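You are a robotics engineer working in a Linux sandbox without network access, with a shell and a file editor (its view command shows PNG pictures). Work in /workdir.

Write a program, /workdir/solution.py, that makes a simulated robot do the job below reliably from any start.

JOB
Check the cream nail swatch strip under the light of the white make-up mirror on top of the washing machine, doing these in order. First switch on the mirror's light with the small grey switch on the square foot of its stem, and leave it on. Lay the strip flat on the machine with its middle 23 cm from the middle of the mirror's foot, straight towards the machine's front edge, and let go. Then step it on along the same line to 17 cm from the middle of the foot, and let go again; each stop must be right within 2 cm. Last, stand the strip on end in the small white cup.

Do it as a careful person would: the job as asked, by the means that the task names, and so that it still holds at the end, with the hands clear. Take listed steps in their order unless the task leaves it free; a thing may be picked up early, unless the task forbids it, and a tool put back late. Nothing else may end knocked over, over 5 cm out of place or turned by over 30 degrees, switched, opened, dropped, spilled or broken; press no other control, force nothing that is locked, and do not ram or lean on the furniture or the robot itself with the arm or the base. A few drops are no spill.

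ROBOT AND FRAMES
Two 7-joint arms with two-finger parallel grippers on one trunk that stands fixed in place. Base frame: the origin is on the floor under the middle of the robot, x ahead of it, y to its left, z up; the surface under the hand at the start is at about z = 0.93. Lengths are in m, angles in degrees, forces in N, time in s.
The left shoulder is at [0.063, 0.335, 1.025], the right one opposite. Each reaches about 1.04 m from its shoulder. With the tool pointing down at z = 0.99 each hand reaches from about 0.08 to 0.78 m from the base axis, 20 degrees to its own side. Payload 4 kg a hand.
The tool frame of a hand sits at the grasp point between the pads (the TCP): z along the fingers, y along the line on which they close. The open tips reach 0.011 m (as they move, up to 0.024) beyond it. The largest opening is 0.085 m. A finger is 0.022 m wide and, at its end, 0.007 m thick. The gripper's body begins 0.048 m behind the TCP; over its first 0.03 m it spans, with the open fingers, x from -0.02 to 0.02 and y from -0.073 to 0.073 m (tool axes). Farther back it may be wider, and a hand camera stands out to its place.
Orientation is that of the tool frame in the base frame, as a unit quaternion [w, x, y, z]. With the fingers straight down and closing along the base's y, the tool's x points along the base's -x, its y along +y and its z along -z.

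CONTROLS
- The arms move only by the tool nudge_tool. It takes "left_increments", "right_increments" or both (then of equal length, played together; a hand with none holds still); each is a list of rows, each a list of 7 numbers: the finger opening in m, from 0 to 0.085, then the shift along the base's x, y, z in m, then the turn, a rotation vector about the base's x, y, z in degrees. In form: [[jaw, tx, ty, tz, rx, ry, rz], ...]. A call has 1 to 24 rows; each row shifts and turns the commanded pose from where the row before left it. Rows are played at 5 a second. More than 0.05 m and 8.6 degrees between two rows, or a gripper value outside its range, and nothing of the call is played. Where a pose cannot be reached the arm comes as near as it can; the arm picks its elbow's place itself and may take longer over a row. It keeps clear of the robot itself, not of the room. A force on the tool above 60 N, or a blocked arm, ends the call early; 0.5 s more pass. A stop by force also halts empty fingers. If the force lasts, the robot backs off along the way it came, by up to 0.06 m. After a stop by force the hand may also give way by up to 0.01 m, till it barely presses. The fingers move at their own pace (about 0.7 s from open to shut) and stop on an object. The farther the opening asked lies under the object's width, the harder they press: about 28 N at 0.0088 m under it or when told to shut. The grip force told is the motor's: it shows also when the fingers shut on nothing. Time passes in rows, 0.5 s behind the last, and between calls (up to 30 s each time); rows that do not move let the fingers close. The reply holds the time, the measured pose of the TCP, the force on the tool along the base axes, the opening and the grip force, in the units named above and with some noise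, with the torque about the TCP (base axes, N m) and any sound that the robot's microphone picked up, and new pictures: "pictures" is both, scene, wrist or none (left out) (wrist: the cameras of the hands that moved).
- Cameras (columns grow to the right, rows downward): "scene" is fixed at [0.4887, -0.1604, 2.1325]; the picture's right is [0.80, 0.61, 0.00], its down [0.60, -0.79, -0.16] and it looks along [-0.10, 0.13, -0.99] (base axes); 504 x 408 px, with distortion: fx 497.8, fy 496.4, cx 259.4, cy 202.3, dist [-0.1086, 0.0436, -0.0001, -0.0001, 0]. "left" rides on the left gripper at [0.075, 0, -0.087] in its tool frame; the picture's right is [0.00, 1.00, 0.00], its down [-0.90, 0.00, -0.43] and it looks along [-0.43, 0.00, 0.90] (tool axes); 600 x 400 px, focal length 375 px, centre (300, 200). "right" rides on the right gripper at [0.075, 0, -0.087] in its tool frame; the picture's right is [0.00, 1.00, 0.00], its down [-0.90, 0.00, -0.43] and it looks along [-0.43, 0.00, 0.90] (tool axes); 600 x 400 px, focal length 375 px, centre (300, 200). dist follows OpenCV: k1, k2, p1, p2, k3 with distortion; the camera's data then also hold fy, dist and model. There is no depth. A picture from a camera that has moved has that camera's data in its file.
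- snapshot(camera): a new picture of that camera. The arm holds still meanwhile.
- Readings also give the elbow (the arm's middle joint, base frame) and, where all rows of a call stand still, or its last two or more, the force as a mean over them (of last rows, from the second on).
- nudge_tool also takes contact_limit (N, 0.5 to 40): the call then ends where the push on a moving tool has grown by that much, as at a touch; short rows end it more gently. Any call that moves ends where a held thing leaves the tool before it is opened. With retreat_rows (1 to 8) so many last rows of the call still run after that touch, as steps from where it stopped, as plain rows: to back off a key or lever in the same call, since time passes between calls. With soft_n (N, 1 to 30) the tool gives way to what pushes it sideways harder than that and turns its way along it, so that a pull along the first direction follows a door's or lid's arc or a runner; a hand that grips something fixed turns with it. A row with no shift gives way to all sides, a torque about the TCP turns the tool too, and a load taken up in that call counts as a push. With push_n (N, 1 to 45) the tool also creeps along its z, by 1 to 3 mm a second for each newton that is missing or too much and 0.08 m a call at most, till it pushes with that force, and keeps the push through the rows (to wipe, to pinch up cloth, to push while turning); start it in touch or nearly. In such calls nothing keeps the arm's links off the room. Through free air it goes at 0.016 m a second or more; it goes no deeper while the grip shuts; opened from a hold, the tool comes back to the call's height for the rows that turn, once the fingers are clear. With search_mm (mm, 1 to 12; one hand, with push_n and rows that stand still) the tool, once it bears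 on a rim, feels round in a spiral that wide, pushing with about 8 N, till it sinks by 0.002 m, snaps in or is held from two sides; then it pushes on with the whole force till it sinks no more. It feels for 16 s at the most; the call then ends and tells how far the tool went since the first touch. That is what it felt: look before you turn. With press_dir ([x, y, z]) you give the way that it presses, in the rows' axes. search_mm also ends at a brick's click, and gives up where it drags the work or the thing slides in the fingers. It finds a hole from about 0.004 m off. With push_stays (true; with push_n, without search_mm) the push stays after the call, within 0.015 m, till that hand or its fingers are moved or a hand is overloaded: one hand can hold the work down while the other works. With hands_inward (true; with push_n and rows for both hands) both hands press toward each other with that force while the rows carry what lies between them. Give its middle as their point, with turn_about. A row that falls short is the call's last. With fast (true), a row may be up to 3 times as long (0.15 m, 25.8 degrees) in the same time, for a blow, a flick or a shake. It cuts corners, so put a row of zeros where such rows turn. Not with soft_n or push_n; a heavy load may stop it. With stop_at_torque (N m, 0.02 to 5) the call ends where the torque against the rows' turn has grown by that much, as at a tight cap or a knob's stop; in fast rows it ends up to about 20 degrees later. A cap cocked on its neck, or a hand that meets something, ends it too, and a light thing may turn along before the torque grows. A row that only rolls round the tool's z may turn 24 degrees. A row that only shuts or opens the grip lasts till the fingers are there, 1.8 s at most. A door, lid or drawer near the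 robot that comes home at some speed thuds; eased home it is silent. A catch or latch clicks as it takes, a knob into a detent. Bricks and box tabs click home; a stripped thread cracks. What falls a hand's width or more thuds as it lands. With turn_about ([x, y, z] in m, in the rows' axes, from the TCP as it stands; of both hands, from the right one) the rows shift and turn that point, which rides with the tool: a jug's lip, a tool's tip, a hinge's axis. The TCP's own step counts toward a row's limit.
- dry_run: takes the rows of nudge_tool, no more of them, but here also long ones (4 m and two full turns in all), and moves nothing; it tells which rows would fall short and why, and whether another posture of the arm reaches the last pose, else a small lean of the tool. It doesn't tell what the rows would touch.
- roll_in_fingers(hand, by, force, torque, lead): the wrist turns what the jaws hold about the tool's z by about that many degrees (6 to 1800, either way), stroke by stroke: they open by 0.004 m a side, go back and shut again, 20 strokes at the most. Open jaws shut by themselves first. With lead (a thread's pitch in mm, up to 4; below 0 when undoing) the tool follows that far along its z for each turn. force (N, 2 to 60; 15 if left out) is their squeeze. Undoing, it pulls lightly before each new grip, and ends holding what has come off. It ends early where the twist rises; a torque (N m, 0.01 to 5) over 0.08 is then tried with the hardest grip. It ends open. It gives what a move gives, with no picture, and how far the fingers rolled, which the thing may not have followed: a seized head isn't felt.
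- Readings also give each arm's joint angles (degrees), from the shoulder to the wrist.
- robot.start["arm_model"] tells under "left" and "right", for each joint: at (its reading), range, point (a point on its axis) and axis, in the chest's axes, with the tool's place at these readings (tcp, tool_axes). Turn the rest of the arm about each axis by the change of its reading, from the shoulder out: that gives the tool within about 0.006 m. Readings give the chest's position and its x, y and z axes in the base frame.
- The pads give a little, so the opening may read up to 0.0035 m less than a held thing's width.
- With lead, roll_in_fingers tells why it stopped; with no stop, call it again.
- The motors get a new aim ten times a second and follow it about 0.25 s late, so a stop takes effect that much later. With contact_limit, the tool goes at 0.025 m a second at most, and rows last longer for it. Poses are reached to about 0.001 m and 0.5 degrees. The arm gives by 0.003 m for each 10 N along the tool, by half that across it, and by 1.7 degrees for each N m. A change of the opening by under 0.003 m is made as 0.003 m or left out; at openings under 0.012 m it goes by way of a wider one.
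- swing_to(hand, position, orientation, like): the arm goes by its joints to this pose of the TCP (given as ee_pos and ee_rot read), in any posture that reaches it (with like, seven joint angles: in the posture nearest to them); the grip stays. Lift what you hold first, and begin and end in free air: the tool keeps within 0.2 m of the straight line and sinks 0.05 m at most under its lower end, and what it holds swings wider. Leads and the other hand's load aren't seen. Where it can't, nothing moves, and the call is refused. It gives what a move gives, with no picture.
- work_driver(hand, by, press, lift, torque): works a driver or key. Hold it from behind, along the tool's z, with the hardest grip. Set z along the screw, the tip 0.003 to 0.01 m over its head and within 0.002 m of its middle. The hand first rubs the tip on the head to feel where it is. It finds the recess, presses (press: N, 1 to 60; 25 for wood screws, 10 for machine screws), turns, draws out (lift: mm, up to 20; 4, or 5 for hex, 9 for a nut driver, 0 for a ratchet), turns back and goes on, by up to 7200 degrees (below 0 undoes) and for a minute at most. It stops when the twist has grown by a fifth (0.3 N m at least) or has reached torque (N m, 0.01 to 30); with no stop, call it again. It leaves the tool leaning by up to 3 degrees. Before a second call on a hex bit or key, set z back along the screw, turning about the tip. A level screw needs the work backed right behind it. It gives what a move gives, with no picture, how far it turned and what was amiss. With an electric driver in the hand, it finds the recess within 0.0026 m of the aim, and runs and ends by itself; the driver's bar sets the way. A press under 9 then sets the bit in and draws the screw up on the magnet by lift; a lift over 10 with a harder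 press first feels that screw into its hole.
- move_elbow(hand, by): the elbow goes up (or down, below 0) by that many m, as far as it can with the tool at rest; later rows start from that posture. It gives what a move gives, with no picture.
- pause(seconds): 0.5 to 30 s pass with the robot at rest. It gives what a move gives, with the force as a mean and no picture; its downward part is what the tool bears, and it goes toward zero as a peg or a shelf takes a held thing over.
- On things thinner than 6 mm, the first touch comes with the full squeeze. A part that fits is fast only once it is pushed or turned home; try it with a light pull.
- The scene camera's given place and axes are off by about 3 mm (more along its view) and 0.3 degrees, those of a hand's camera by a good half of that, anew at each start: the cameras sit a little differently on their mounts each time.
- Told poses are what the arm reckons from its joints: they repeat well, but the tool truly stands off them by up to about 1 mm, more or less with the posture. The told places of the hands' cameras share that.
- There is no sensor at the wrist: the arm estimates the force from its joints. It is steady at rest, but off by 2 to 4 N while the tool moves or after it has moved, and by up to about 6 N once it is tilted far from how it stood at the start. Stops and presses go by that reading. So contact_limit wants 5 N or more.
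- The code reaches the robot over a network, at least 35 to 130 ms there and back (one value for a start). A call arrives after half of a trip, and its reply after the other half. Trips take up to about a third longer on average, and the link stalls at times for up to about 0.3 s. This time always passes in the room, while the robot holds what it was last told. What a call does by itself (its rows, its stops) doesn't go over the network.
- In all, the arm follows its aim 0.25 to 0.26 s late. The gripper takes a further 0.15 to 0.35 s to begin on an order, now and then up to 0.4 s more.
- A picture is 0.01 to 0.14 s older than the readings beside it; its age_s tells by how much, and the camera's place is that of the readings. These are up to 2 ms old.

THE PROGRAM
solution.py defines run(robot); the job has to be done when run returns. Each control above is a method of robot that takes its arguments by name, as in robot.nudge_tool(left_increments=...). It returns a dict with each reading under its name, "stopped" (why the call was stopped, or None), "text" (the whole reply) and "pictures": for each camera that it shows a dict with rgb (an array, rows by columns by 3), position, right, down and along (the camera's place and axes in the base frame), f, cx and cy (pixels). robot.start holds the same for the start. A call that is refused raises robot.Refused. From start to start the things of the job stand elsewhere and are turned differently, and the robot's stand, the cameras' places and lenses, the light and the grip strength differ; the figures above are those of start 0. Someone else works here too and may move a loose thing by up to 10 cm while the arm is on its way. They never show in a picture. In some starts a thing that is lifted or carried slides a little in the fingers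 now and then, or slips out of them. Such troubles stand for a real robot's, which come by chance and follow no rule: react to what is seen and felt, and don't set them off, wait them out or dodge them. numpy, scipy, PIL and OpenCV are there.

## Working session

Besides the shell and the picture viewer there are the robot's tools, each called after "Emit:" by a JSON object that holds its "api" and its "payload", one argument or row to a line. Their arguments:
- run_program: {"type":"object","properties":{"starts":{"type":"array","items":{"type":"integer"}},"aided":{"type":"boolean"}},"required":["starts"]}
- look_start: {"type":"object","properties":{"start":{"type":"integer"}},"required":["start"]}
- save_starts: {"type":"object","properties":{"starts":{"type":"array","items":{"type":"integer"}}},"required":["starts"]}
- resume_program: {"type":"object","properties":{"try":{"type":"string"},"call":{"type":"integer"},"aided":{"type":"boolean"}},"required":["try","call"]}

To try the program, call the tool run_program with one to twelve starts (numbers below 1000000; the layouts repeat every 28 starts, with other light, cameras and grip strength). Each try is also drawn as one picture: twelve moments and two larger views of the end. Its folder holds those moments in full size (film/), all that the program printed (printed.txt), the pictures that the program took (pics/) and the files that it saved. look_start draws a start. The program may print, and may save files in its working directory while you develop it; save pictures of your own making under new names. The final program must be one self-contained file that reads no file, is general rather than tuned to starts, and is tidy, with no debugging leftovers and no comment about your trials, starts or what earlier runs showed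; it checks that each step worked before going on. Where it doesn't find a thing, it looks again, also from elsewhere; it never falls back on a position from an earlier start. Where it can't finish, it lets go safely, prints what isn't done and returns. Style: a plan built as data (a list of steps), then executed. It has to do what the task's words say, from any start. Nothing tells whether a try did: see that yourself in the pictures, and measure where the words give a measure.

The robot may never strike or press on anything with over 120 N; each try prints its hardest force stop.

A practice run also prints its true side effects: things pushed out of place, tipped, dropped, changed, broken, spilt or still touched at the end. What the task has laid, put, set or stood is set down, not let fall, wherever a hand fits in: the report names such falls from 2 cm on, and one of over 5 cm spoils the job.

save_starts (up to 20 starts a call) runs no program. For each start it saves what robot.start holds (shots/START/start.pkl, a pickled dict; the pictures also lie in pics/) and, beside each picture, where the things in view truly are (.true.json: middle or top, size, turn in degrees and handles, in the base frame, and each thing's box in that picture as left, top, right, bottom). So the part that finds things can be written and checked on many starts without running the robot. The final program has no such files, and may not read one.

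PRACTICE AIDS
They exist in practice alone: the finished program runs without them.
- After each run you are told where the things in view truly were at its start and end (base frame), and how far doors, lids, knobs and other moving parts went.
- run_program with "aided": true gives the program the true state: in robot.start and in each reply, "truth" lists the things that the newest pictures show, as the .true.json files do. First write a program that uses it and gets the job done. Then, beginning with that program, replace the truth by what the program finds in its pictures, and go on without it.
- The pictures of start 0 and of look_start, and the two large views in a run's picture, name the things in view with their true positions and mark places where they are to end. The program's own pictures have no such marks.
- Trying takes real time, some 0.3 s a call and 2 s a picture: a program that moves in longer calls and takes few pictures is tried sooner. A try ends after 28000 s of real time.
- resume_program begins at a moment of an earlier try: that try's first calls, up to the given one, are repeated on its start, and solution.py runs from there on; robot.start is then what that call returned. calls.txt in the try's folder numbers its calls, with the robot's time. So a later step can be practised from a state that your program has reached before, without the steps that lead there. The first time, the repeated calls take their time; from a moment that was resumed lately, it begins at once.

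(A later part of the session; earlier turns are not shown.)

Emit:
{"api": "run_program", "payload": {
  "starts": [8413,1413,125],
  "aided": true
}}

```text
start 8413: the program ran to its end; ended at 302 s after 140 calls; force stops 0; side effects: none; picture: runs/028_start8413/film.png
truly, at the start (base frame, m): mirror light switch middle [0.684, -0.096, 0.958], turned to -0.0 degrees (shut 0.0, open 24.0); nail swatch middle [0.633, -0.155, 0.937], turned 90.0 degrees; washer top top [0.675, -0.025, 0.93], turned -90.0 degrees; rinsing cup middle [0.436, 0.208, 0.968], turned 159.0 degrees; make-up mirror head middle [0.647, -0.037, 1.13], turned to 0.0 degrees (shut 0.0, open 60.0); washer power button middle [0.344, -0.205, 0.84], slid to -0.0 (shut 0.0, open 0.002); washer soap drawer middle [0.427, 0.191, 0.85], slid to 0.0 (shut 0.0, open 0.2); washer program dial middle [0.336, -0.02, 0.856], turned to -0.0 degrees (shut 0.0, open 315.0); washer start button middle [0.344, -0.31, 0.84], slid to -0.0 (shut 0.0, open 0.002); make-up mirror lid middle [0.617, -0.099, 0.956], turned to -0.0 degrees (shut 0.0, open 92.0); make-up mirror middle [0.647, -0.063, 1.03], turned 0.0 degrees
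truly, at the end (base frame, m): mirror light switch middle [0.684, -0.095, 0.958], turned to 24.0 degrees (shut 0.0, open 24.0); nail swatch middle [0.439, 0.21, 0.989], turned -71.0 degrees; rinsing cup middle [0.436, 0.208, 0.968], turned 159.0 degrees; lint screen middle [0.5, -0.54, 0.954], turned 0.0 degrees; dryer water tank middle [0.418, -0.482, 0.848], slid to 0.0 (shut 0.0, open 0.2); washer soap drawer middle [0.427, 0.191, 0.85], slid to 0.0 (shut 0.0, open 0.2); dryer program dial middle [0.336, -0.695, 0.856], turned to -0.0 degrees (shut 0.0, open 315.0)
truly, parts that move: mirror light switch turns from 0 (shut) to 24 (open) degrees: -0 at the start, -0 to 24 on the way, 24 at the end; make-up mirror head turns from 0 (shut) to 60 (open) degrees: 0 at the start, 0 to 0 on the way, 0 at the end; washer power button slides from 0 (shut) to 2 (open) mm: -0 at the start, -0 to -0 on the way, -0 at the end; washer soap drawer slides from 0 (shut) to 200 (open) mm: 0 at the start, 0 to 0 on the way, 0 at the end; washer program dial turns from 0 (shut) to 315 (open) degrees: -0 at the start, -0 to -0 on the way, -0 at the end; washer start button slides from 0 (shut) to 2 (open) mm: -0 at the start, -0 to -0 on the way, -0 at the end; make-up mirror lid turns from 0 (shut) to 92 (open) degrees: -0 at the start, -0 to -0 on the way, -0 at the end; dryer water tank slides from 0 (shut) to 200 (open) mm: 0 at the start, 0 to 0 on the way, 0 at the end
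SB stand the strip on end in the cup: the strip met something on its way down
SB stand the strip on end in the cup: stopped in row 11 (left hand): the held thing left the tool; the commanded pose is now the measured one
SB stand the strip on end in the cup: stopped in row 4 (right hand): the held thing left the tool; the commanded pose is now the measured one

start 1413: the program ran to its end; ended at 222 s after 98 calls; force stops 0; side effects: none; picture: runs/028_start1413/film.png
truly, at the start (base frame, m): mirror light switch middle [0.684, -0.096, 0.958], turned to -0.0 degrees (shut 0.0, open 24.0); nail swatch middle [0.633, -0.155, 0.937], turned 90.0 degrees; washer top top [0.675, -0.025, 0.93], turned -90.0 degrees; rinsing cup middle [0.436, 0.208, 0.968], turned 159.0 degrees; make-up mirror head middle [0.647, -0.037, 1.13], turned to 0.0 degrees (shut 0.0, open 60.0); washer power button middle [0.344, -0.205, 0.84], slid to -0.0 (shut 0.0, open 0.002); washer program dial middle [0.336, -0.02, 0.856], turned to -0.0 degrees (shut 0.0, open 315.0); washer soap drawer middle [0.427, 0.191, 0.85], slid to 0.0 (shut 0.0, open 0.2); make-up mirror lid middle [0.617, -0.099, 0.956], turned to -0.0 degrees (shut 0.0, open 92.0); washer start button middle [0.344, -0.31, 0.84], slid to -0.0 (shut 0.0, open 0.002); make-up mirror middle [0.647, -0.063, 1.03], turned 0.0 degrees
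truly, at the end (base frame, m): mirror light switch middle [0.684, -0.094, 0.958], turned to 24.0 degrees (shut 0.0, open 24.0); nail swatch middle [0.434, 0.208, 0.989], turned 10.0 degrees; washer top top [0.675, -0.025, 0.93], turned -90.0 degrees; rinsing cup middle [0.436, 0.208, 0.968], turned 159.0 degrees; lint screen middle [0.5, -0.54, 0.954], turned 0.0 degrees; dryer water tank middle [0.418, -0.482, 0.848], slid to 0.0 (shut 0.0, open 0.2); washer soap drawer middle [0.427, 0.191, 0.85], slid to 0.0 (shut 0.0, open 0.2); dryer program dial middle [0.336, -0.695, 0.856], turned to -0.0 degrees (shut 0.0, open 315.0)
truly, parts that move: mirror light switch turns from 0 (shut) to 24 (open) degrees: -0 at the start, -0 to 24 on the way, 24 at the end; make-up mirror head turns from 0 (shut) to 60 (open) degrees: 0 at the start, 0 to 0 on the way, 0 at the end; washer power button slides from 0 (shut) to 2 (open) mm: -0 at the start, -0 to -0 on the way, -0 at the end; washer program dial turns from 0 (shut) to 315 (open) degrees: -0 at the start, -0 to -0 on the way, -0 at the end; washer soap drawer slides from 0 (shut) to 200 (open) mm: 0 at the start, 0 to 0 on the way, 0 at the end; make-up mirror lid turns from 0 (shut) to 92 (open) degrees: -0 at the start, -0 to -0 on the way, -0 at the end; washer start button slides from 0 (shut) to 2 (open) mm: -0 at the start, -0 to -0 on the way, -0 at the end; dryer water tank slides from 0 (shut) to 200 (open) mm: 0 at the start, 0 to 0 on the way, 0 at the end
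SB stand the strip on end in the cup: stopped in row 4 (left hand): the held thing left the tool; the commanded pose is now the measured one

start 125: the program ran to its end; ended at 219 s after 99 calls; force stops 0; side effects: none; picture: runs/028_start125/film.png
truly, at the start (base frame, m): mirror light switch middle [0.684, -0.096, 0.958], turned to -0.0 degrees (shut 0.0, open 24.0); nail swatch middle [0.633, -0.155, 0.937], turned 90.0 degrees; washer top top [0.675, -0.025, 0.93], turned -90.0 degrees; rinsing cup middle [0.436, 0.208, 0.968], turned 159.0 degrees; make-up mirror head middle [0.647, -0.037, 1.13], turned to 0.0 degrees (shut 0.0, open 60.0); washer power button middle [0.344, -0.205, 0.84], slid to -0.0 (shut 0.0, open 0.002); washer start button middle [0.344, -0.31, 0.84], slid to -0.0 (shut 0.0, open 0.002); washer program dial middle [0.336, -0.02, 0.856], turned to -0.0 degrees (shut 0.0, open 315.0); washer soap drawer middle [0.427, 0.191, 0.85], slid to 0.0 (shut 0.0, open 0.2); make-up mirror lid middle [0.617, -0.099, 0.956], turned to -0.0 degrees (shut 0.0, open 92.0); make-up mirror middle [0.647, -0.063, 1.03], turned 0.0 degrees
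truly, at the end (base frame, m): mirror light switch middle [0.684, -0.094, 0.958], turned to 24.0 degrees (shut 0.0, open 24.0); nail swatch middle [0.436, 0.207, 0.989], turned -70.0 degrees; washer top top [0.675, -0.025, 0.93], turned -90.0 degrees; rinsing cup middle [0.436, 0.208, 0.968], turned 159.0 degrees; lint screen middle [0.5, -0.54, 0.954], turned 0.0 degrees; dryer water tank middle [0.418, -0.482, 0.848], slid to 0.0 (shut 0.0, open 0.2); washer soap drawer middle [0.427, 0.191, 0.85], slid to 0.0 (shut 0.0, open 0.2); dryer program dial middle [0.336, -0.695, 0.856], turned to -0.0 degrees (shut 0.0, open 315.0); water heater dial middle [0.485, 0.748, 0.96], turned to 90.0 degrees (shut 0.0, open 180.0)
truly, parts that move: mirror light switch turns from 0 (shut) to 24 (open) degrees: -0 at the start, -0 to 24 on the way, 24 at the end; make-up mirror head turns from 0 (shut) to 60 (open) degrees: 0 at the start, 0 to 0 on the way, 0 at the end; washer power button slides from 0 (shut) to 2 (open) mm: -0 at the start, -0 to -0 on the way, -0 at the end; washer start button slides from 0 (shut) to 2 (open) mm: -0 at the start, -0 to -0 on the way, -0 at the end; washer program dial turns from 0 (shut) to 315 (open) degrees: -0 at the start, -0 to -0 on the way, -0 at the end; washer soap drawer slides from 0 (shut) to 200 (open) mm: 0 at the start, 0 to 0 on the way, 0 at the end; make-up mirror lid turns from 0 (shut) to 92 (open) degrees: -0 at the start, -0 to -0 on the way, -0 at the end; water heater dial turns from 0 (shut) to 180 (open) degrees: 90 at the start, 90 to 90 on the way, 90 at the end
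SB stand the strip on end in the cup: stopped in row 9 (left hand): the held thing left the tool; the commanded pose is now the measured one
```

```bash
cd /workdir && python brief.py 28
```

```text
== runs/028_start125
3:Cright,1.0472,0.8727 5:mirror 0.3 e[-1.7 1.4] glow -0.34 9:low 0.0252 14:mirror 0.5 e[-0.9 1.5] glow 0.16 DONE
 15:CNone 15:Cright,0.5236,0.2618 15:Cright,0.5236,0.2618 17:strip 0.1 e[-1.8 1. ] 27:strip 0.2 e[-1.8 1.4] 27:Cright,0.,0.2618,0.,0. 27:Cright,0.,0.2618,0.,0.,0. 29:strip 0.2 e[-1.  1.9] 37:low 0.0027 42:strip -0.2 e[-1.4 1.2] DONE
 44:Cright,0.,0.2618,0.,0. 44:Cright,0.,0.5236,-0.02,0.,0. 46:strip 0.0 e[-2.3 2.3] 59:strip -0.8 e[-2.8 1.1] DONE
 61:Cleft,0.,0.8378,-0.039,0.,0.3491,3.1416,-0.06 61:Cleft,0.,0.8378,-0.039,0.,0.3491,3.1416,-0.06 65:strip -1.2 e[-1.8 -0.4] 72:Cleft,0.3491,3.1416,-0.06 74:STOP stopped in row 9 (left hand): the held thing left the tool; the commanded pose is now the  74:NG LEFT THE TOOL; THE COMMANDED POSE IS NOW THE MEASURED ONE 77:Cright,0.,0.8378,-0.039,0.,1.0472,3.1416,-0.06 77:Cright,0.,0.8378,-0.039,0.,1.0472,3.1416,-0.06 79:strip 70.0 e[-2.6 -0.1] 86:Cright,0.3491,-3.1416,-0.06 89:cup 0.0 e[-1.3 0.2] 93:low 0.0071 99:incup True DONE
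== runs/028_start1413
3:Cright,1.0472,0.8727 5:mirror 0.2 e[2.1 1.8] glow -0.39 9:low 0.0263 14:mirror 0.6 e[1.5 1.9] glow 0.08 DONE
 15:CNone 15:Cright,0.5236,0.2618 15:Cright,0.5236,0.2618 17:strip 0.2 e[0.3 0.6] 27:strip 0.2 e[0.4 0.3] 27:Cright,0.,0.2618,0.,0. 27:Cright,0.,0.2618,0.,0.,0. 29:strip 0.2 e[0.2 0.1] 42:strip 0.0 e[ 0.6 -0.2] DONE
 44:Cright,0.,0.2618,0.,0. 44:Cleft,0.,0.7854,0.,0.,0. 48:strip 0.0 e[-1.4 -0.8] 61:strip 0.0 e[-1.8 -0.3] DONE
 63:Cleft,0.,0.8378,-0.039,0.,-1.0472,-3.1416,-0.06 63:Cleft,0.,0.8378,-0.039,0.,-1.0472,-3.1416,-0.06 65:strip 0.0 e[-1.6 -0. ] 71:STOP stopped in row 4 (left hand): the held thing left the tool; the commanded pose is now the  71:NG LEFT THE TOOL; THE COMMANDED POSE IS NOW THE MEASURED ONE 77:Cright,0.,0.8378,-0.039,0.,1.7453,3.1416,0.06 77:Cright,0.,0.8378,-0.039,0.,1.7453,3.1416,0.06 79:strip -0.2 e[ 0.8 -0.3] 86:Cright,1.7453,3.1416,0.06 89:cup 0.0 e[-1.6 1.9] 98:incup True DONE
== runs/028_start8413
3:Cright,1.0472,0.8727 5:mirror 0.0 e[ 0.7 -2.2] glow -0.39 9:low 0.0266 14:mirror -0.3 e[-0.5 -1.9] glow 0.14 DONE
 15:CNone 15:Cright,0.5236,0.2618 15:Cright,0.5236,0.2618 17:strip 0.0 e[-1.2 -2.7] 27:strip -0.1 e[-1.5 -2.3] 27:Cright,0.,0.2618,0.,0. 27:Cright,0.,0.2618,0.,0.,0. 29:strip -0.4 e[-1.7 -1.8] 42:strip -0.8 e[-0.6 -2. ] DONE
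 44:Cright,0.,0.2618,0.,0. 44:Cright,0.,0.5236,-0.02,0.,0. 46:strip -0.6 e[-0.8 -1.7] 59:strip -0.2 e[-1.6 -1.7] DONE
 61:Cleft,0.,0.8378,-0.039,0.,0.3491,3.1416,-0.06 61:Cleft,0.,0.8378,-0.039,0.,0.3491,3.1416,-0.06 65:strip -0.2 e[-2.1 -0.1] 72:Cleft,-1.0472,-3.1416,-0.06 75:cup 0.0 e[ 2.2 -0.3] 78:low 0.0718 79:P ON END IN THE CUP: THE STRIP MET SOMETHING ON ITS WAY DOWN 90:Cleft,0.,0.8378,-0.039,0.,0.3491,3.1416,-0.06 90:Cleft,0.,0.8378,-0.039,0.,0.3491,3.1416,-0.06 92:strip -0.2 e[-2.3 -0.3] 99:Cleft,-1.0472,-3.1416,-0.06 100:STOP stopped in row 11 (left hand): the held thing left the tool; the commanded pose is now the 100:NG LEFT THE TOOL; THE COMMANDED POSE IS NOW THE MEASURED ONE 104:Cright,0.,0.5236,-0.039,0.,0.,-3.1416,-0.06 104:Cright,0.,0.5236,-0.039,0.,0.,-3.1416,-0.06 106:strip 39.1 e[-0.9 -3.3] 112:STOP stopped in row 4 (right hand): the held thing left the tool; the commanded pose is now the 112:NG LEFT THE TOOL; THE COMMANDED POSE IS NOW THE MEASURED ONE 118:Cright,0.,0.5236,-0.039,0.,0.3491,-3.1416,-0.06 118:Cright,0.,0.5236,-0.039,0.,0.3491,-3.1416,-0.06 120:strip 39.6 e[-1.6 -2.6] 127:Cright,0.3491,-3.1416,-0.06 130:cup 0.0 e[3.7 0.9] 140:incup True DONE
```

```bash
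cd /workdir && cut -c1-260 runs/028_start1413/dev.txt
```

```text
  1 t6.7 swing l [0.3321, 0.4193, 1.1521] q[12, -16, 27, 101, 2, 80, 24] w0.0853 F[0.2, 2.5, 2.8]  
  2 t13.7 swing r [0.3323, -0.4198, 1.1524] q[14, -17, 28, 101, 3, 80, 23] w0.0853 F[-0.9, -0.5, -0.9]  
  3 snap scene {'mirror': [0.647, -0.062], 'strip': [0.633, -0.155, 0.937], 'cup': [0.436, 0.208, 0.968]} (90.0, 0)
  -> look 1.8s ('machine [ 0.348 -0.029] -0.1 | mirror [ 0.646 -0.066] 0.0 e[-0.9 -4.4] | pot [ 0.782 -0.313] 0.0 | cup [0.434 0.204] 0.0 e[-2.4 -4.5] | strip [ 0.632 -0.159] -0.1 e[-0.8 -4. ]', set())
  -> choose 2.2s ('right', array([[1.0472, 0.8727]]))
  4 t21.0 nudge r [0.6484, -0.1488, 1.0743] q[14, 27, 26, 89, -68, 64, 99] w0.0853 F[-0.4, 0.4, -0.2]  
  5 snap right {'mirror': [0.647, -0.062], 'strip': [0.633, -0.155, 0.937], 'cup': [0.436, 0.208, 0.968], 'pot': [0.783, -0.31, 0.939]} (90.0, 0)
  -> inspect 0.3s mirror [ 0.649 -0.06 ] 0.2 e[2.1 1.8] glow -0.39
  6 t23.3 nudge r [0.6481, -0.1493, 1.0743] q[14, 27, 26, 89, -68, 64, 99] w0.0 F[-0.2, -0.2, -0.7]  
  7 t28.0 nudge r [0.6796, -0.0921, 0.9939] q[17, 36, 21, 89, -76, 54, 105] w0.0 F[0.1, -0.4, -1.3]  
  8 snap right {'mirror': [0.647, -0.062], 'strip': [0.633, -0.155, 0.937], 'cup': [0.436, 0.208, 0.968], 'pot': [0.783, -0.31, 0.939]} (90.0, 0)
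  -> has_left 0.0s ('mirror', False)
  9 t30.9 nudge r [0.6794, -0.0918, 0.9833] q[16, 37, 21, 91, -78, 54, 109] w0.0 F[-1.7, 0.0, 0.9] click stopped in row 11 (right hand): the force on the tool changed by as much as was asked; the commanded pose now 
  -> lower 0.0s 0.0263
  10 t31.9 nudge r [0.6807, -0.0944, 0.9932] q[17, 36, 22, 89, -75, 55, 104] w0.0 F[0.1, 0.3, -1.0]  
  11 t32.7 nudge r [0.6805, -0.0933, 0.9944] q[17, 36, 21, 89, -76, 55, 106] w0.0 F[-0.6, 0.6, -0.5]  
  12 t33.9 nudge r [0.6513, -0.1436, 1.0748] q[14, 27, 24, 89, -67, 62, 98] w0.0 F[-0.4, 0.5, 0.5]  
  13 t35.6 nudge r [0.6512, -0.143, 1.075] q[14, 27, 24, 89, -67, 62, 98] w0.0847 F[-0.5, 0.3, -0.1]  
  14 snap right {'mirror': [0.647, -0.062], 'strip': [0.633, -0.155, 0.937], 'cup': [0.436, 0.208, 0.968], 'pot': [0.783, -0.31, 0.939]} (90.0, 0)
  -> inspect 0.3s mirror [ 0.648 -0.06 ] 0.6 e[1.5 1.9] glow 0.08
Done: switch on the mirror's light
  15 snap scene {'mirror': [0.647, -0.062], 'strip': [0.633, -0.155, 0.937], 'cup': [0.436, 0.208, 0.968], 'pot': [0.783, -0.31, 0.939]} (90.0, 0)
  -> has_left 0.2s ('mirror', False)
  -> has_left 0.0s ('pot', False)
  -> has_left 0.0s ('cup', False)
  -> has_left 0.0s ('strip', False)
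  -> look 0.3s ('machine [ 0.35  -0.022] -0.1 | mirror [ 0.648 -0.06 ] 0.6 e[1.5 1.9] | pot [ 0.784 -0.307] 0.0 e[1.5 3.2] | cup [0.436 0.21 ] 0.0 e[-0.1  1.9] | strip [ 0.635 -0.153] -0.1 e[1.6 2.3]', set())
  -> choose 1.4s None
  -> choose 0.9s ('right', array([[0.5236, 0.2618]]))
  -> choose 0.9s ('right', array([[0.5236, 0.2618]]))
  16 t41.8 nudge r [0.621, -0.1607, 1.083] q[39, 31, 45, 66, -29, 78, 32] w0.0847 F[0.4, 0.1, -1.8]  
  17 snap right {'mirror': [0.647, -0.062], 'strip': [0.633, -0.155, 0.937], 'cup': [0.436, 0.208, 0.968], 'pot': [0.783, -0.31, 0.939]} (90.0, 0)
  -> inspect 0.2s strip [ 0.633 -0.154] 0.2 e[0.3 0.6]
  18 t44.0 nudge r [0.621, -0.1606, 1.0832] q[39, 31, 45, 66, -29, 78, 32] w0.0 F[0.5, 0.0, -1.9]  
  19 t47.9 nudge r [0.637, -0.1533, 0.9998] q[39, 36, 43, 74, -33, 66, 36] w0.0 F[-1.4, -0.2, -0.1]  
  20 snap right {'mirror': [0.647, -0.062], 'strip': [0.633, -0.155, 0.937], 'cup': [0.436, 0.208, 0.968], 'pot': [0.783, -0.31, 0.939]} (90.0, 0)
  -> has_left 0.0s ('strip', False)
  21 t50.8 nudge r [0.6368, -0.1527, 0.9688] q[38, 37, 41, 78, -34, 62, 38] w0.0 F[0.4, 0.4, -0.9]  
  -> lower 0.0s 0.0
  22 t54.2 nudge r [0.6304, -0.1893, 0.9678] q[35, 35, 40, 82, -34, 59, 43] w0.0 F[0.5, 1.3, 10.0]  
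  23 t55.4 nudge r [0.6272, -0.1947, 0.9926] q[35, 34, 41, 79, -32, 64, 40] w0.0 F[-0.9, -0.4, -1.3]  
  24 t56.3 nudge r [0.6292, -0.1908, 1.0016] q[35, 33, 41, 78, -31, 65, 39] w0.0 F[-0.8, -0.5, -1.7]  
  25 t58.1 nudge r [0.6124, -0.201, 1.0835] q[36, 28, 44, 70, -28, 76, 36] w0.0 F[-0.1, -0.3, -1.4]  
  26 t60.0 nudge r [0.6123, -0.2009, 1.0832] q[36, 28, 44, 70, -28, 76, 36] w0.0853 F[-0.3, -0.3, -1.3]  
  27 snap right {'mirror': [0.647, -0.062], 'strip': [0.626, -0.191, 0.937], 'cup': [0.436, 0.208, 0.968], 'pot': [0.783, -0.31, 0.939]} (90.0, 0)
  -> inspect 0.2s strip [ 0.626 -0.191] 0.2 e[0.4 0.3]
  -> choose 1.4s ('right', array([[0.    , 0.2618, 0.    , 0.    ]]))
  -> choose 2.4s ('right', array([[0.    , 0.2618, 0.    , 0.    , 0.    ]]))
  28 t66.0 nudge r [0.6113, -0.1901, 1.0704] q[46, 30, 52, 73, -24, 73, 4] w0.0853 F[-0.6, -0.9, -1.5]  
  29 snap right {'mirror': [0.647, -0.062], 'strip': [0.626, -0.191, 0.937], 'cup': [0.436, 0.208, 0.968], 'pot': [0.783, -0.31, 0.939]} (90.0, 0)
  -> inspect 0.2s strip [ 0.626 -0.191] 0.2 e[0.2 0.1]
  30 t68.0 nudge r [0.6113, -0.1902, 1.0702] q[46, 30, 52, 73, -24, 73, 4] w0.0459 F[-0.5, -1.0, -1.5]  
  31 t72.0 nudge r [0.6302, -0.1902, 0.9873] q[44, 36, 49, 80, -29, 62, 8] w0.0459 F[-0.7, -0.7, -1.3]  
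  32 snap right {'mirror': [0.647, -0.062], 'strip': [0.626, -0.191, 0.937], 'cup': [0.436, 0.208, 0.968], 'pot': [0.783, -0.31, 0.939]} (90.0, 0)
  -> has_left 0.2s ('strip', False)
  33 t75.0 nudge r [0.6306, -0.1903, 0.9577] q[44, 38, 49, 83, -31, 58, 10] w0.0459 F[-1.5, -0.6, -1.2]  
  -> lower 0.0s 0.0
  34 t76.4 nudge r [0.6305, -0.1904, 0.9579] q[44, 38, 49, 83, -31, 58, 10] w0.0299 F[-1.5, -0.7, -1.3]  
  35 t77.8 nudge r [0.6301, -0.1906, 0.9877] q[44, 36, 50, 80, -30, 62, 8] w0.0299 F[-1.8, -1.1, -0.5]  
  36 t81.0 nudge r [0.4229, -0.0627, 0.9874] q[88, 22, 61, 104, -14, 53, -24] w0.0299 F[1.3, -0.6, -1.0]  
  37 t83.8 nudge r [0.4239, -0.0627, 0.9583] q[86, 24, 60, 107, -18, 48, -21] w0.0299 F[-0.9, 0.1, 4.0]  
  -> lower 0.0s 0.0
  38 t85.6 nudge r [0.424, -0.0627, 0.9583] q[86, 24, 60, 107, -18, 48, -21] w0.0459 F[-1.0, -0.4, -0.2]  
  39 t86.8 nudge r [0.423, -0.0633, 0.9881] q[88, 22, 62, 104, -15, 53, -23] w0.0459 F[-1.1, -0.7, -1.0]  
  40 t88.6 nudge r [0.4037, -0.0628, 1.071] q[97, 15, 67, 95, -7, 66, -30] w0.0459 F[-1.3, -0.6, -1.8]  
  41 t90.1 nudge r [0.4037, -0.0627, 1.0708] q[97, 15, 67, 95, -7, 66, -30] w0.0853 F[-1.4, -0.6, -1.6]  
  42 snap right {'mirror': [0.647, -0.062], 'strip': [0.419, -0.062, 0.937], 'cup': [0.436, 0.208, 0.968]} (90.0, 0)
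  -> inspect 0.2s strip [ 0.42  -0.062] 0.0 e[ 0.6 -0.2]
  43 snap scene {'mirror': [0.647, -0.062], 'strip': [0.419, -0.062, 0.937], 'cup': [0.436, 0.208, 0.968]} (90.0, 0)
  -> has_left 0.3s ('mirror', False)
  -> has_left 0.0s ('pot', False)
  -> has_left 0.0s ('cup', False)
  -> has_left 0.0s ('strip', False)
  -> look 0.3s ('machine [ 0.35  -0.022] -0.1 | mirror [ 0.648 -0.06 ] 0.6 e[1.5 1.9] | pot [ 0.784 -0.307] 0.0 | cup [0.436 0.21 ] 0.0 e[-0.1  1.9] | strip [ 0.42  -0.062] 0.0 e[ 0.6 -0.2]', set())
Done: lay the strip 23 cm from the mirror's foot
  44 snap scene {'mirror': [0.647, -0.062], 'strip': [0.419, -0.062, 0.937], 'cup': [0.436, 0.208, 0.968]} (90.0, 0)
  -> has_left 0.2s ('mirror', False)
  -> has_left 0.0s ('pot', False)
  -> has_left 0.0s ('cup', False)
  -> has_left 0.0s ('strip', False)
  -> look 0.3s ('machine [ 0.35  -0.022] -0.1 | mirror [ 0.648 -0.06 ] 0.6 e[1.5 1.9] | pot [ 0.784 -0.307] 0.0 | cup [0.436 0.21 ] 0.0 e[-0.1  1.9] | strip [ 0.42  -0.062] 0.0 e[ 0.6 -0.2]', set())
  -> choose 1.3s ('right', array([[0.    , 0.2618, 0.    , 0.    ]]))
  -> choose 3.1s ('left', array([[0.    , 0.7854, 0.    , 0.    , 0.    ]]))
  45 t98.6 nudge r [0.3326, -0.4189, 1.1527] q[84, -44, 41, 101, 38, 100, -28] w0.0853 F[-0.4, -0.8, -0.3]  
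  46 t102.5 swing r [0.3323, -0.4193, 1.1523] q[14, -17, 28, 101, 3, 80, 24] w0.0853 F[-0.8, -0.4, 0.3]  
  47 t107.4 nudge l [0.3582, -0.0617, 1.0494] q[40, 27, -55, 101, 69, 80, -117] w0.0853 F[0.3, 3.7, 0.8]  
  48 snap left {'mirror': [0.647, -0.062], 'strip': [0.419, -0.062, 0.937], 'cup': [0.436, 0.208, 0.968]} (90.0, 0)
  -> inspect 0.2s strip [ 0.418 -0.063] 0.0 e[-1.4 -0.8]
  49 t110.1 nudge l [0.3581, -0.0618, 1.0495] q[40, 27, -55, 101, 69, 80, -117] w0.0462 F[0.3, 3.6, 0.9]  
  50 t113.9 nudge l [0.4088, -0.0624, 0.9852] q[37, 34, -51, 105, 78, 74, -122] w0.0462 F[-3.3, 3.7, 4.3]  
  51 snap left {'mirror': [0.647, -0.062], 'strip': [0.419, -0.062, 0.937], 'cup': [0.436, 0.208, 0.968]} (90.0, 0)
  -> has_left 0.2s ('strip', False)
  52 t116.9 nudge l [0.4088, -0.0633, 0.9557] q[39, 37, -49, 107, 81, 73, -127] w0.0462 F[0.4, 2.9, 4.1]  
  -> lower 0.0s 0.0
  53 t118.3 nudge l [0.4088, -0.0633, 0.9558] q[39, 37, -49, 107, 81, 73, -127] w0.0299 F[0.3, 3.0, 4.2]  
  54 t119.7 nudge l [0.4089, -0.0633, 0.9869] q[38, 34, -50, 105, 77, 73, -122] w0.0299 F[0.2, 3.6, -0.4]  
  55 t120.9 nudge l [0.4699, -0.0637, 0.9855] q[32, 36, -49, 100, 80, 70, -115] w0.0299 F[-1.6, 5.1, 2.2]  
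  56 t123.7 nudge l [0.4698, -0.0641, 0.9557] q[33, 39, -47, 102, 84, 69, -120] w0.0299 F[1.0, 4.5, 4.7]  
  -> lower 0.0s 0.0
  57 t125.2 nudge l [0.4698, -0.064, 0.9541] q[34, 39, -47, 103, 84, 68, -120] w0.0459 F[1.2, 2.6, 1.1]  
  58 t126.4 nudge l [0.4701, -0.0638, 0.9863] q[32, 36, -48, 100, 80, 69, -115] w0.0459 F[-0.1, 3.7, -0.7]  
  59 t128.2 nudge l [0.4161, -0.0642, 1.0497] q[34, 29, -53, 98, 72, 76, -111] w0.0459 F[3.6, 4.4, 1.3]  
  60 t129.8 nudge l [0.4174, -0.064, 1.0496] q[34, 29, -53, 98, 72, 76, -111] w0.0847 F[3.1, 4.5, 1.9]  
  61 snap left {'mirror': [0.647, -0.062], 'strip': [0.48, -0.065, 0.937], 'cup': [0.436, 0.208, 0.968]} (90.0, 0)
  -> inspect 0.2s strip [ 0.478 -0.065] 0.0 e[-1.8 -0.3]
  62 snap scene {'mirror': [0.647, -0.062], 'strip': [0.48, -0.065, 0.937], 'cup': [0.436, 0.208, 0.968]} (90.0, 0)
  -> has_left 0.2s ('mirror', False)
  -> has_left 0.0s ('pot', False)
  -> has_left 0.0s ('cup', False)
  -> has_left 0.2s ('strip', False)
  -> look 0.5s ('machine [ 0.35  -0.022] -0.1 | mirror [ 0.648 -0.06 ] 0.6 e[1.5 1.9] | pot [ 0.784 -0.307] 0.0 | cup [0.436 0.21 ] 0.0 e[-0.1  1.9] | strip [ 0.478 -0.065] 0.0 e[-1.8 -0.3]', set())
Done: step the strip on to 17 cm from the mirror's foot
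  63 snap scene {'mirror': [0.647, -0.062], 'strip': [0.48, -0.065, 0.937], 'cup': [0.436, 0.208, 0.968]} (90.0, 0)
  -> has_left 0.2s ('mirror', False)
  -> has_left 0.0s ('pot', False)
  -> has_left 0.0s ('cup', False)
  -> has_left 0.2s ('strip', False)
  -> look 0.5s ('machine [ 0.35  -0.022] -0.1 | mirror [ 0.648 -0.06 ] 0.6 e[1.5 1.9] | pot [ 0.784 -0.307] 0.0 | cup [0.436 0.21 ] 0.0 e[-0.1  1.9] | strip [ 0.478 -0.065] 0.0 e[-1.8 -0.3]', set())
  -> choose 3.6s ('left', array([[ 0.    ,  0.8378, -0.039 ,  0.    , -1.0472, -3.1416, -0.06  ]]))
  -> choose 3.9s ('left', array([[ 0.    ,  0.8378, -0.039 ,  0.    , -1.0472, -3.1416, -0.06  ]]))
  64 t139.6 nudge l [0.3737, -0.0656, 1.0462] q[41, 28, -53, 102, 73, 80, -119] w0.0847 F[-0.3, 3.1, 0.3]  
  65 snap left {'mirror': [0.647, -0.062], 'strip': [0.48, -0.065, 0.937], 'cup': [0.436, 0.208, 0.968]} (90.0, 0)
  -> inspect 0.2s strip [ 0.478 -0.065] 0.0 e[-1.6 -0. ]
  66 t141.6 nudge l [0.3738, -0.0657, 1.0461] q[41, 28, -53, 102, 73, 80, -119] w0.0459 F[-0.1, 2.7, 1.0]  
  67 t145.4 nudge l [0.429, -0.0652, 0.9853] q[38, 35, -48, 105, 81, 73, -123] w0.0459 F[-2.8, 5.3, 2.5]  
  68 snap left {'mirror': [0.647, -0.062], 'strip': [0.48, -0.065, 0.937], 'cup': [0.436, 0.208, 0.968], 'pot': [0.783, -0.31, 0.939]} (90.0, 0)
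  -> has_left 0.2s ('strip', False)
  69 t148.6 nudge l [0.4295, -0.0651, 0.9558] q[39, 38, -47, 107, 84, 73, -128] w0.0459 F[0.9, 5.9, 2.0]  
  -> lower 0.0s 0.0
  70 t150.1 nudge l [0.4295, -0.0652, 0.956] q[39, 38, -47, 107, 84, 73, -128] w0.0299 F[1.1, 5.9, 2.2]  
  71 t151.8 nudge l [0.4294, -0.0654, 0.9859] q[38, 35, -48, 105, 81, 73, -123] w0.0 F[0.5, 3.6, 0.1]  stopped in row 4 (left hand): the held thing left the tool; the commanded pose is now the measured one
Setback while trying to stand the strip on end in the cup: stopped in row 4 (left hand): the held thing left the tool; the commanded pose is now the measured one
  72 t153.2 nudge l [0.429, -0.0654, 1.0166] q[37, 32, -50, 102, 78, 74, -118] w0.0 F[0.0, 4.9, -0.8]  
  73 t154.5 nudge l [0.3739, -0.0642, 1.1074] q[39, 24, -55, 95, 68, 83, -109] w0.0 F[0.7, 3.9, 0.2]  
  74 t158.2 nudge l [0.3317, 0.4196, 1.1534] q[23, -19, 33, 101, 6, 80, 20] w0.0 F[-0.2, 1.9, 1.5]  
  75 t159.4 swing l [0.332, 0.4197, 1.1521] q[14, -17, 27, 101, 3, 80, 24] w0.0 F[-0.1, 3.7, -0.5]  
  76 t161.3 nudge l [0.3321, 0.4197, 1.1521] q[14, -17, 27, 101, 3, 80, 24] w0.0853 F[-0.1, 3.9, -0.5]  
  77 snap scene {'mirror': [0.647, -0.062], 'strip': [0.48, -0.066, 0.937], 'cup': [0.436, 0.208, 0.968]} (90.0, 0)
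  -> has_left 0.2s ('mirror', False)
  -> has_left 0.0s ('pot', False)
  -> has_left 0.0s ('cup', False)
  -> look 1.5s ('machine [ 0.35  -0.022] -0.1 | mirror [ 0.648 -0.06 ] 0.6 e[1.5 1.9] | pot [ 0.784 -0.307] 0.0 | cup [0.436 0.21 ] 0.0 e[-0.1  1.9] | strip [ 0.481 -0.064] 0.0 e[1.5 1.9]', set())
  -> choose 3.8s ('right', array([[ 0.    ,  0.8378, -0.039 ,  0.    ,  1.7453,  3.1416,  0.06  ]]))
  -> choose 3.7s ('right', array([[ 0.    ,  0.8378, -0.039 ,  0.    ,  1.7453,  3.1416,  0.06  ]]))
  78 t174.7 nudge r [0.376, -0.0637, 1.0448] q[11, 14, -71, 122, 70, 68, -118] w0.0853 F[-2.0, -2.2, 0.5]  
  79 snap right {'mirror': [0.647, -0.062], 'strip': [0.48, -0.066, 0.937], 'cup': [0.436, 0.208, 0.968]} (90.0, 0)
  -> inspect 0.4s strip [ 0.481 -0.066] -0.2 e[ 0.8 -0.3]
  80 t176.8 nudge r [0.376, -0.0641, 1.0452] q[11, 14, -71, 122, 70, 68, -118] w0.0459 F[-1.9, -2.2, 0.7]  
  81 t180.6 nudge r [0.4314, -0.0661, 0.9849] q[14, 25, -61, 125, 85, 66, -128] w0.0459 F[-2.5, -0.6, -0.3]  
  82 snap right {'mirror': [0.647, -0.062], 'strip': [0.48, -0.066, 0.937], 'cup': [0.436, 0.208, 0.968], 'pot': [0.783, -0.31, 0.939]} (90.0, 0)
  -> has_left 0.4s ('strip', False)
  83 t183.9 nudge r [0.4317, -0.0662, 0.9554] q[18, 30, -58, 128, 90, 67, -134] w0.0459 F[-2.9, -1.8, 0.4]  
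  -> lower 0.0s 0.0
  84 t185.5 nudge r [0.4317, -0.0663, 0.9554] q[18, 30, -58, 128, 90, 67, -134] w0.0299 F[-2.8, -1.7, 0.6]  
  85 t186.9 nudge r [0.4312, -0.0658, 0.9855] q[15, 25, -61, 125, 85, 65, -127] w0.0299 F[-2.8, -2.1, 0.1]  
  86 snap scene {'mirror': [0.647, -0.062], 'strip': [0.48, -0.066, 0.967], 'cup': [0.436, 0.208, 0.968], 'pot': [0.783, -0.31, 0.939]} (89.0, 0)
  -> has_left 0.2s ('mirror', False)
  -> has_left 0.0s ('pot', False)
  -> has_left 0.0s ('cup', False)
  -> look 0.3s ('machine [ 0.35  -0.022] -0.1 | mirror [ 0.648 -0.06 ] 0.6 e[1.5 1.9] | pot [ 0.784 -0.307] 0.0 e[1.5 3.2] | cup [0.436 0.21 ] 0.0 e[-0.1  1.9] | strip [ 0.481 -0.066] -0.2 e[ 0.8 -0.3]', {'strip'})
  -> choose 0.5s ('right', array([[1.7453, 3.1416, 0.06  ]]))
  87 t192.6 nudge r [0.4082, 0.0391, 1.0552] q[-24, 23, -86, 118, 65, 25, -145] w0.0299 F[-1.0, 0.2, -0.6]  
  88 t197.2 nudge r [0.3861, 0.1392, 1.121] q[-6, 47, -89, 82, 29, 57, -153] w0.0299 F[1.2, 0.5, -0.4]  
  89 snap right {'mirror': [0.647, -0.062], 'strip': [0.383, 0.157, 1.07], 'cup': [0.436, 0.208, 0.968]} (10.0, 90)
  -> inspect 0.1s cup [0.434 0.21 ] 0.0 e[-1.6  1.9]
  90 t200.8 nudge r [0.4364, 0.1905, 1.1204] q[5, 52, -83, 66, 32, 62, -149] w0.0299 F[0.4, 1.0, 0.2]  
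  91 snap right {'mirror': [0.647, -0.062], 'strip': [0.433, 0.208, 1.069], 'cup': [0.436, 0.208, 0.968]} (10.0, 90)
  -> has_left 0.0s ('cup', False)
  92 t204.5 nudge r [0.4365, 0.1899, 1.0772] q[4, 54, -82, 72, 34, 56, -150] w0.0299 F[0.7, 1.1, 0.1]  
  93 t207.9 nudge r [0.4367, 0.1902, 1.0403] q[3, 56, -81, 77, 35, 51, -150] w0.0299 F[2.0, 0.4, 3.4]  
  -> lower 0.0s 0.0
  94 t209.7 nudge r [0.4368, 0.19, 1.0402] q[3, 56, -81, 77, 35, 51, -150] w0.0459 F[2.1, 0.7, -0.9]  
  95 t211.9 nudge r [0.445, 0.1401, 1.1352] q[-3, 50, -88, 70, 30, 64, -147] w0.0459 F[1.0, 2.4, -1.6]  
  96 t212.7 nudge r [0.4471, 0.1419, 1.1329] q[-2, 50, -87, 69, 30, 65, -147] w0.0459 F[0.9, 1.1, 0.1]  
  97 t222.1 swing r [0.3322, -0.4197, 1.1522] q[13, -17, 26, 101, 2, 80, 24] w0.0459 F[-0.2, -0.9, -1.1]  
  98 snap scene {'mirror': [0.647, -0.062], 'strip': [0.434, 0.208, 0.989], 'cup': [0.436, 0.208, 0.968]} (10.0, 90)
  -> sees_strip_in_cup 0.0s True
Done: stand the strip on end in the cup
```

```bash
cd /workdir && cat drops.py; grep -l "left the tool" runs/*/calls.txt runs/*/printed.txt runs/*/dev.txt 2>/dev/null | sed 's#/[a-z]*.txt##' | sort -u; echo; for f in runs/*/printed.txt; do if grep -q -i -E "left the tool|slipped|met something" $f; then s=${f#*start}; s=${s%/*}; echo "$f layout $((s%28))"; grep -i -E "left the tool|slipped|met something" $f | cut -c1-130 | sed 's/^/    /'; fi; done
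```

```text
import sys, glob, pickle, re
for d in sorted(glob.glob(f'runs/{int(sys.argv[1]):03d}_*')):
    L = pickle.load(open(d + '/log.pkl', 'rb')); lines = open(d + '/dev.txt').read().split('\n'); out = []
    for i, l in enumerate(lines):
        if l.startswith('DROP'):
            n = int(lines[i - 1].split()[0])
            e = next((e for e in L if e['n'] > n and 'nail swatch' in e['T']), None)
            if e is None: out.append(f'{n}: gone'); continue
            s = e['T']['nail swatch']; cup = next((x['truth']['cup'] for x in L if x['n'] > n and 'cup' in x['truth']), [0, 0, 0])
            out.append(f"{n}:h{l.split()[3]} z{s['centre'][2]:.3f} t{s['tilt']:.0f} dcup{((s['centre'][0]-cup[0])**2+(s['centre'][1]-cup[1])**2)**.5:.2f}")
    print(d[5:], ' | '.join(out), '||', [l[:60] for l in lines if l.startswith(('Done: stand', 'Not done'))])
runs/006_start3
runs/009_start30
runs/011_start73
runs/013_start120
runs/013_start133
runs/014_start120
runs/015_start1
runs/016_start1
runs/016_start21
runs/016_start3
runs/017_start26
runs/021_start2806
runs/021_start2824
runs/024_start5612
runs/024_start5624
runs/026_start8421
runs/028_start125
runs/028_start1413
runs/028_start8413

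runs/006_start3/printed.txt layout 3
    Setback while trying to lay the strip 23 cm from the mirror's foot: a finger met something beside the strip
      32 t78.2 nudge r [0.6769, -0.0674, 0.9872] q[36, 44, 22, 56, -10, 68, -19] w0.0 F[-0.6, -1.2, -1.9]  stopped in row 8 (right han
    Setback while trying to lay the strip 23 cm from the mirror's foot: stopped in row 8 (right hand): the held thing left the tool; t
runs/009_start30/printed.txt layout 2
    SB lay the strip 23 cm from the mirror's foot: the strip slipped out of the fingers
runs/011_start73/printed.txt layout 17
    SB lay the strip 23 cm from the mirror's foot: stopped in row 4 (right hand): the held thing left the tool; the commanded pose is 
    SB lay the strip 23 cm from the mirror's foot: stopped in row 6 (right hand): the held thing left the tool; the commanded pose is 
runs/013_start120/printed.txt layout 8
    Setback while trying to stand the strip on end in the cup: stopped in row 12 (right hand): the held thing left the tool; the comma
runs/013_start133/printed.txt layout 21
    Setback while trying to stand the strip on end in the cup: stopped in row 11 (right hand): the held thing left the tool; the comma
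runs/014_start120/printed.txt layout 8
    SB step the strip on to 17 cm from the mirror's foot: stopped in row 4 (right hand): the held thing left the tool; the commanded p
    SB stand the strip on end in the cup: stopped in row 8 (right hand): the held thing left the tool; the commanded pose is now the m
runs/015_start1/printed.txt layout 1
    SB stand the strip on end in the cup: stopped in row 4 (left hand): the held thing left the tool; the commanded pose is now the me
runs/016_start21/printed.txt layout 21
    SB lay the strip 23 cm from the mirror's foot: the strip slipped out of the fingers
runs/016_start3/printed.txt layout 3
    SB stand the strip on end in the cup: stopped in row 4 (right hand): the held thing left the tool; the commanded pose is now the m
    SB stand the strip on end in the cup: stopped in row 1 (right hand): the held thing left the tool; the commanded pose is now the m
runs/017_start26/printed.txt layout 26
    SB stand the strip on end in the cup: stopped in row 4 (left hand): the held thing left the tool; the commanded pose is now the me
runs/021_start2806/printed.txt layout 6
    Setback while trying to stand the strip on end in the cup: stopped in row 9 (left hand): the held thing left the tool; the command
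runs/021_start2824/printed.txt layout 24
    Setback while trying to lay the strip 23 cm from the mirror's foot: stopped in row 4 (left hand): the held thing left the tool; th
runs/024_start5612/printed.txt layout 12
    Setback while trying to stand the strip on end in the cup: stopped in row 9 (left hand): the held thing left the tool; the command
runs/024_start5624/printed.txt layout 24
    Setback while trying to lay the strip 23 cm from the mirror's foot: stopped in row 4 (left hand): the held thing left the tool; th
    Setback while trying to lay the strip 23 cm from the mirror's foot: stopped in row 4 (left hand): the held thing left the tool; th
    Setback while trying to stand the strip on end in the cup: stopped in row 7 (right hand): the held thing left the tool; the comman
runs/026_start8421/printed.txt layout 21
    Setback while trying to lay the strip 23 cm from the mirror's foot: the strip slipped out of the fingers
    Setback while trying to stand the strip on end in the cup: stopped in row 4 (right hand): the held thing left the tool; the comman
runs/028_start125/printed.txt layout 13
    SB stand the strip on end in the cup: stopped in row 9 (left hand): the held thing left the tool; the commanded pose is now the me
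runs/028_start1413/printed.txt layout 13
    SB stand the strip on end in the cup: stopped in row 4 (left hand): the held thing left the tool; the commanded pose is now the me
runs/028_start8413/printed.txt layout 13
    SB stand the strip on end in the cup: the strip met something on its way down
    SB stand the strip on end in the cup: stopped in row 11 (left hand): the held thing left the tool; the commanded pose is now the m
    SB stand the strip on end in the cup: stopped in row 4 (right hand): the held thing left the tool; the commanded pose is now the m
```

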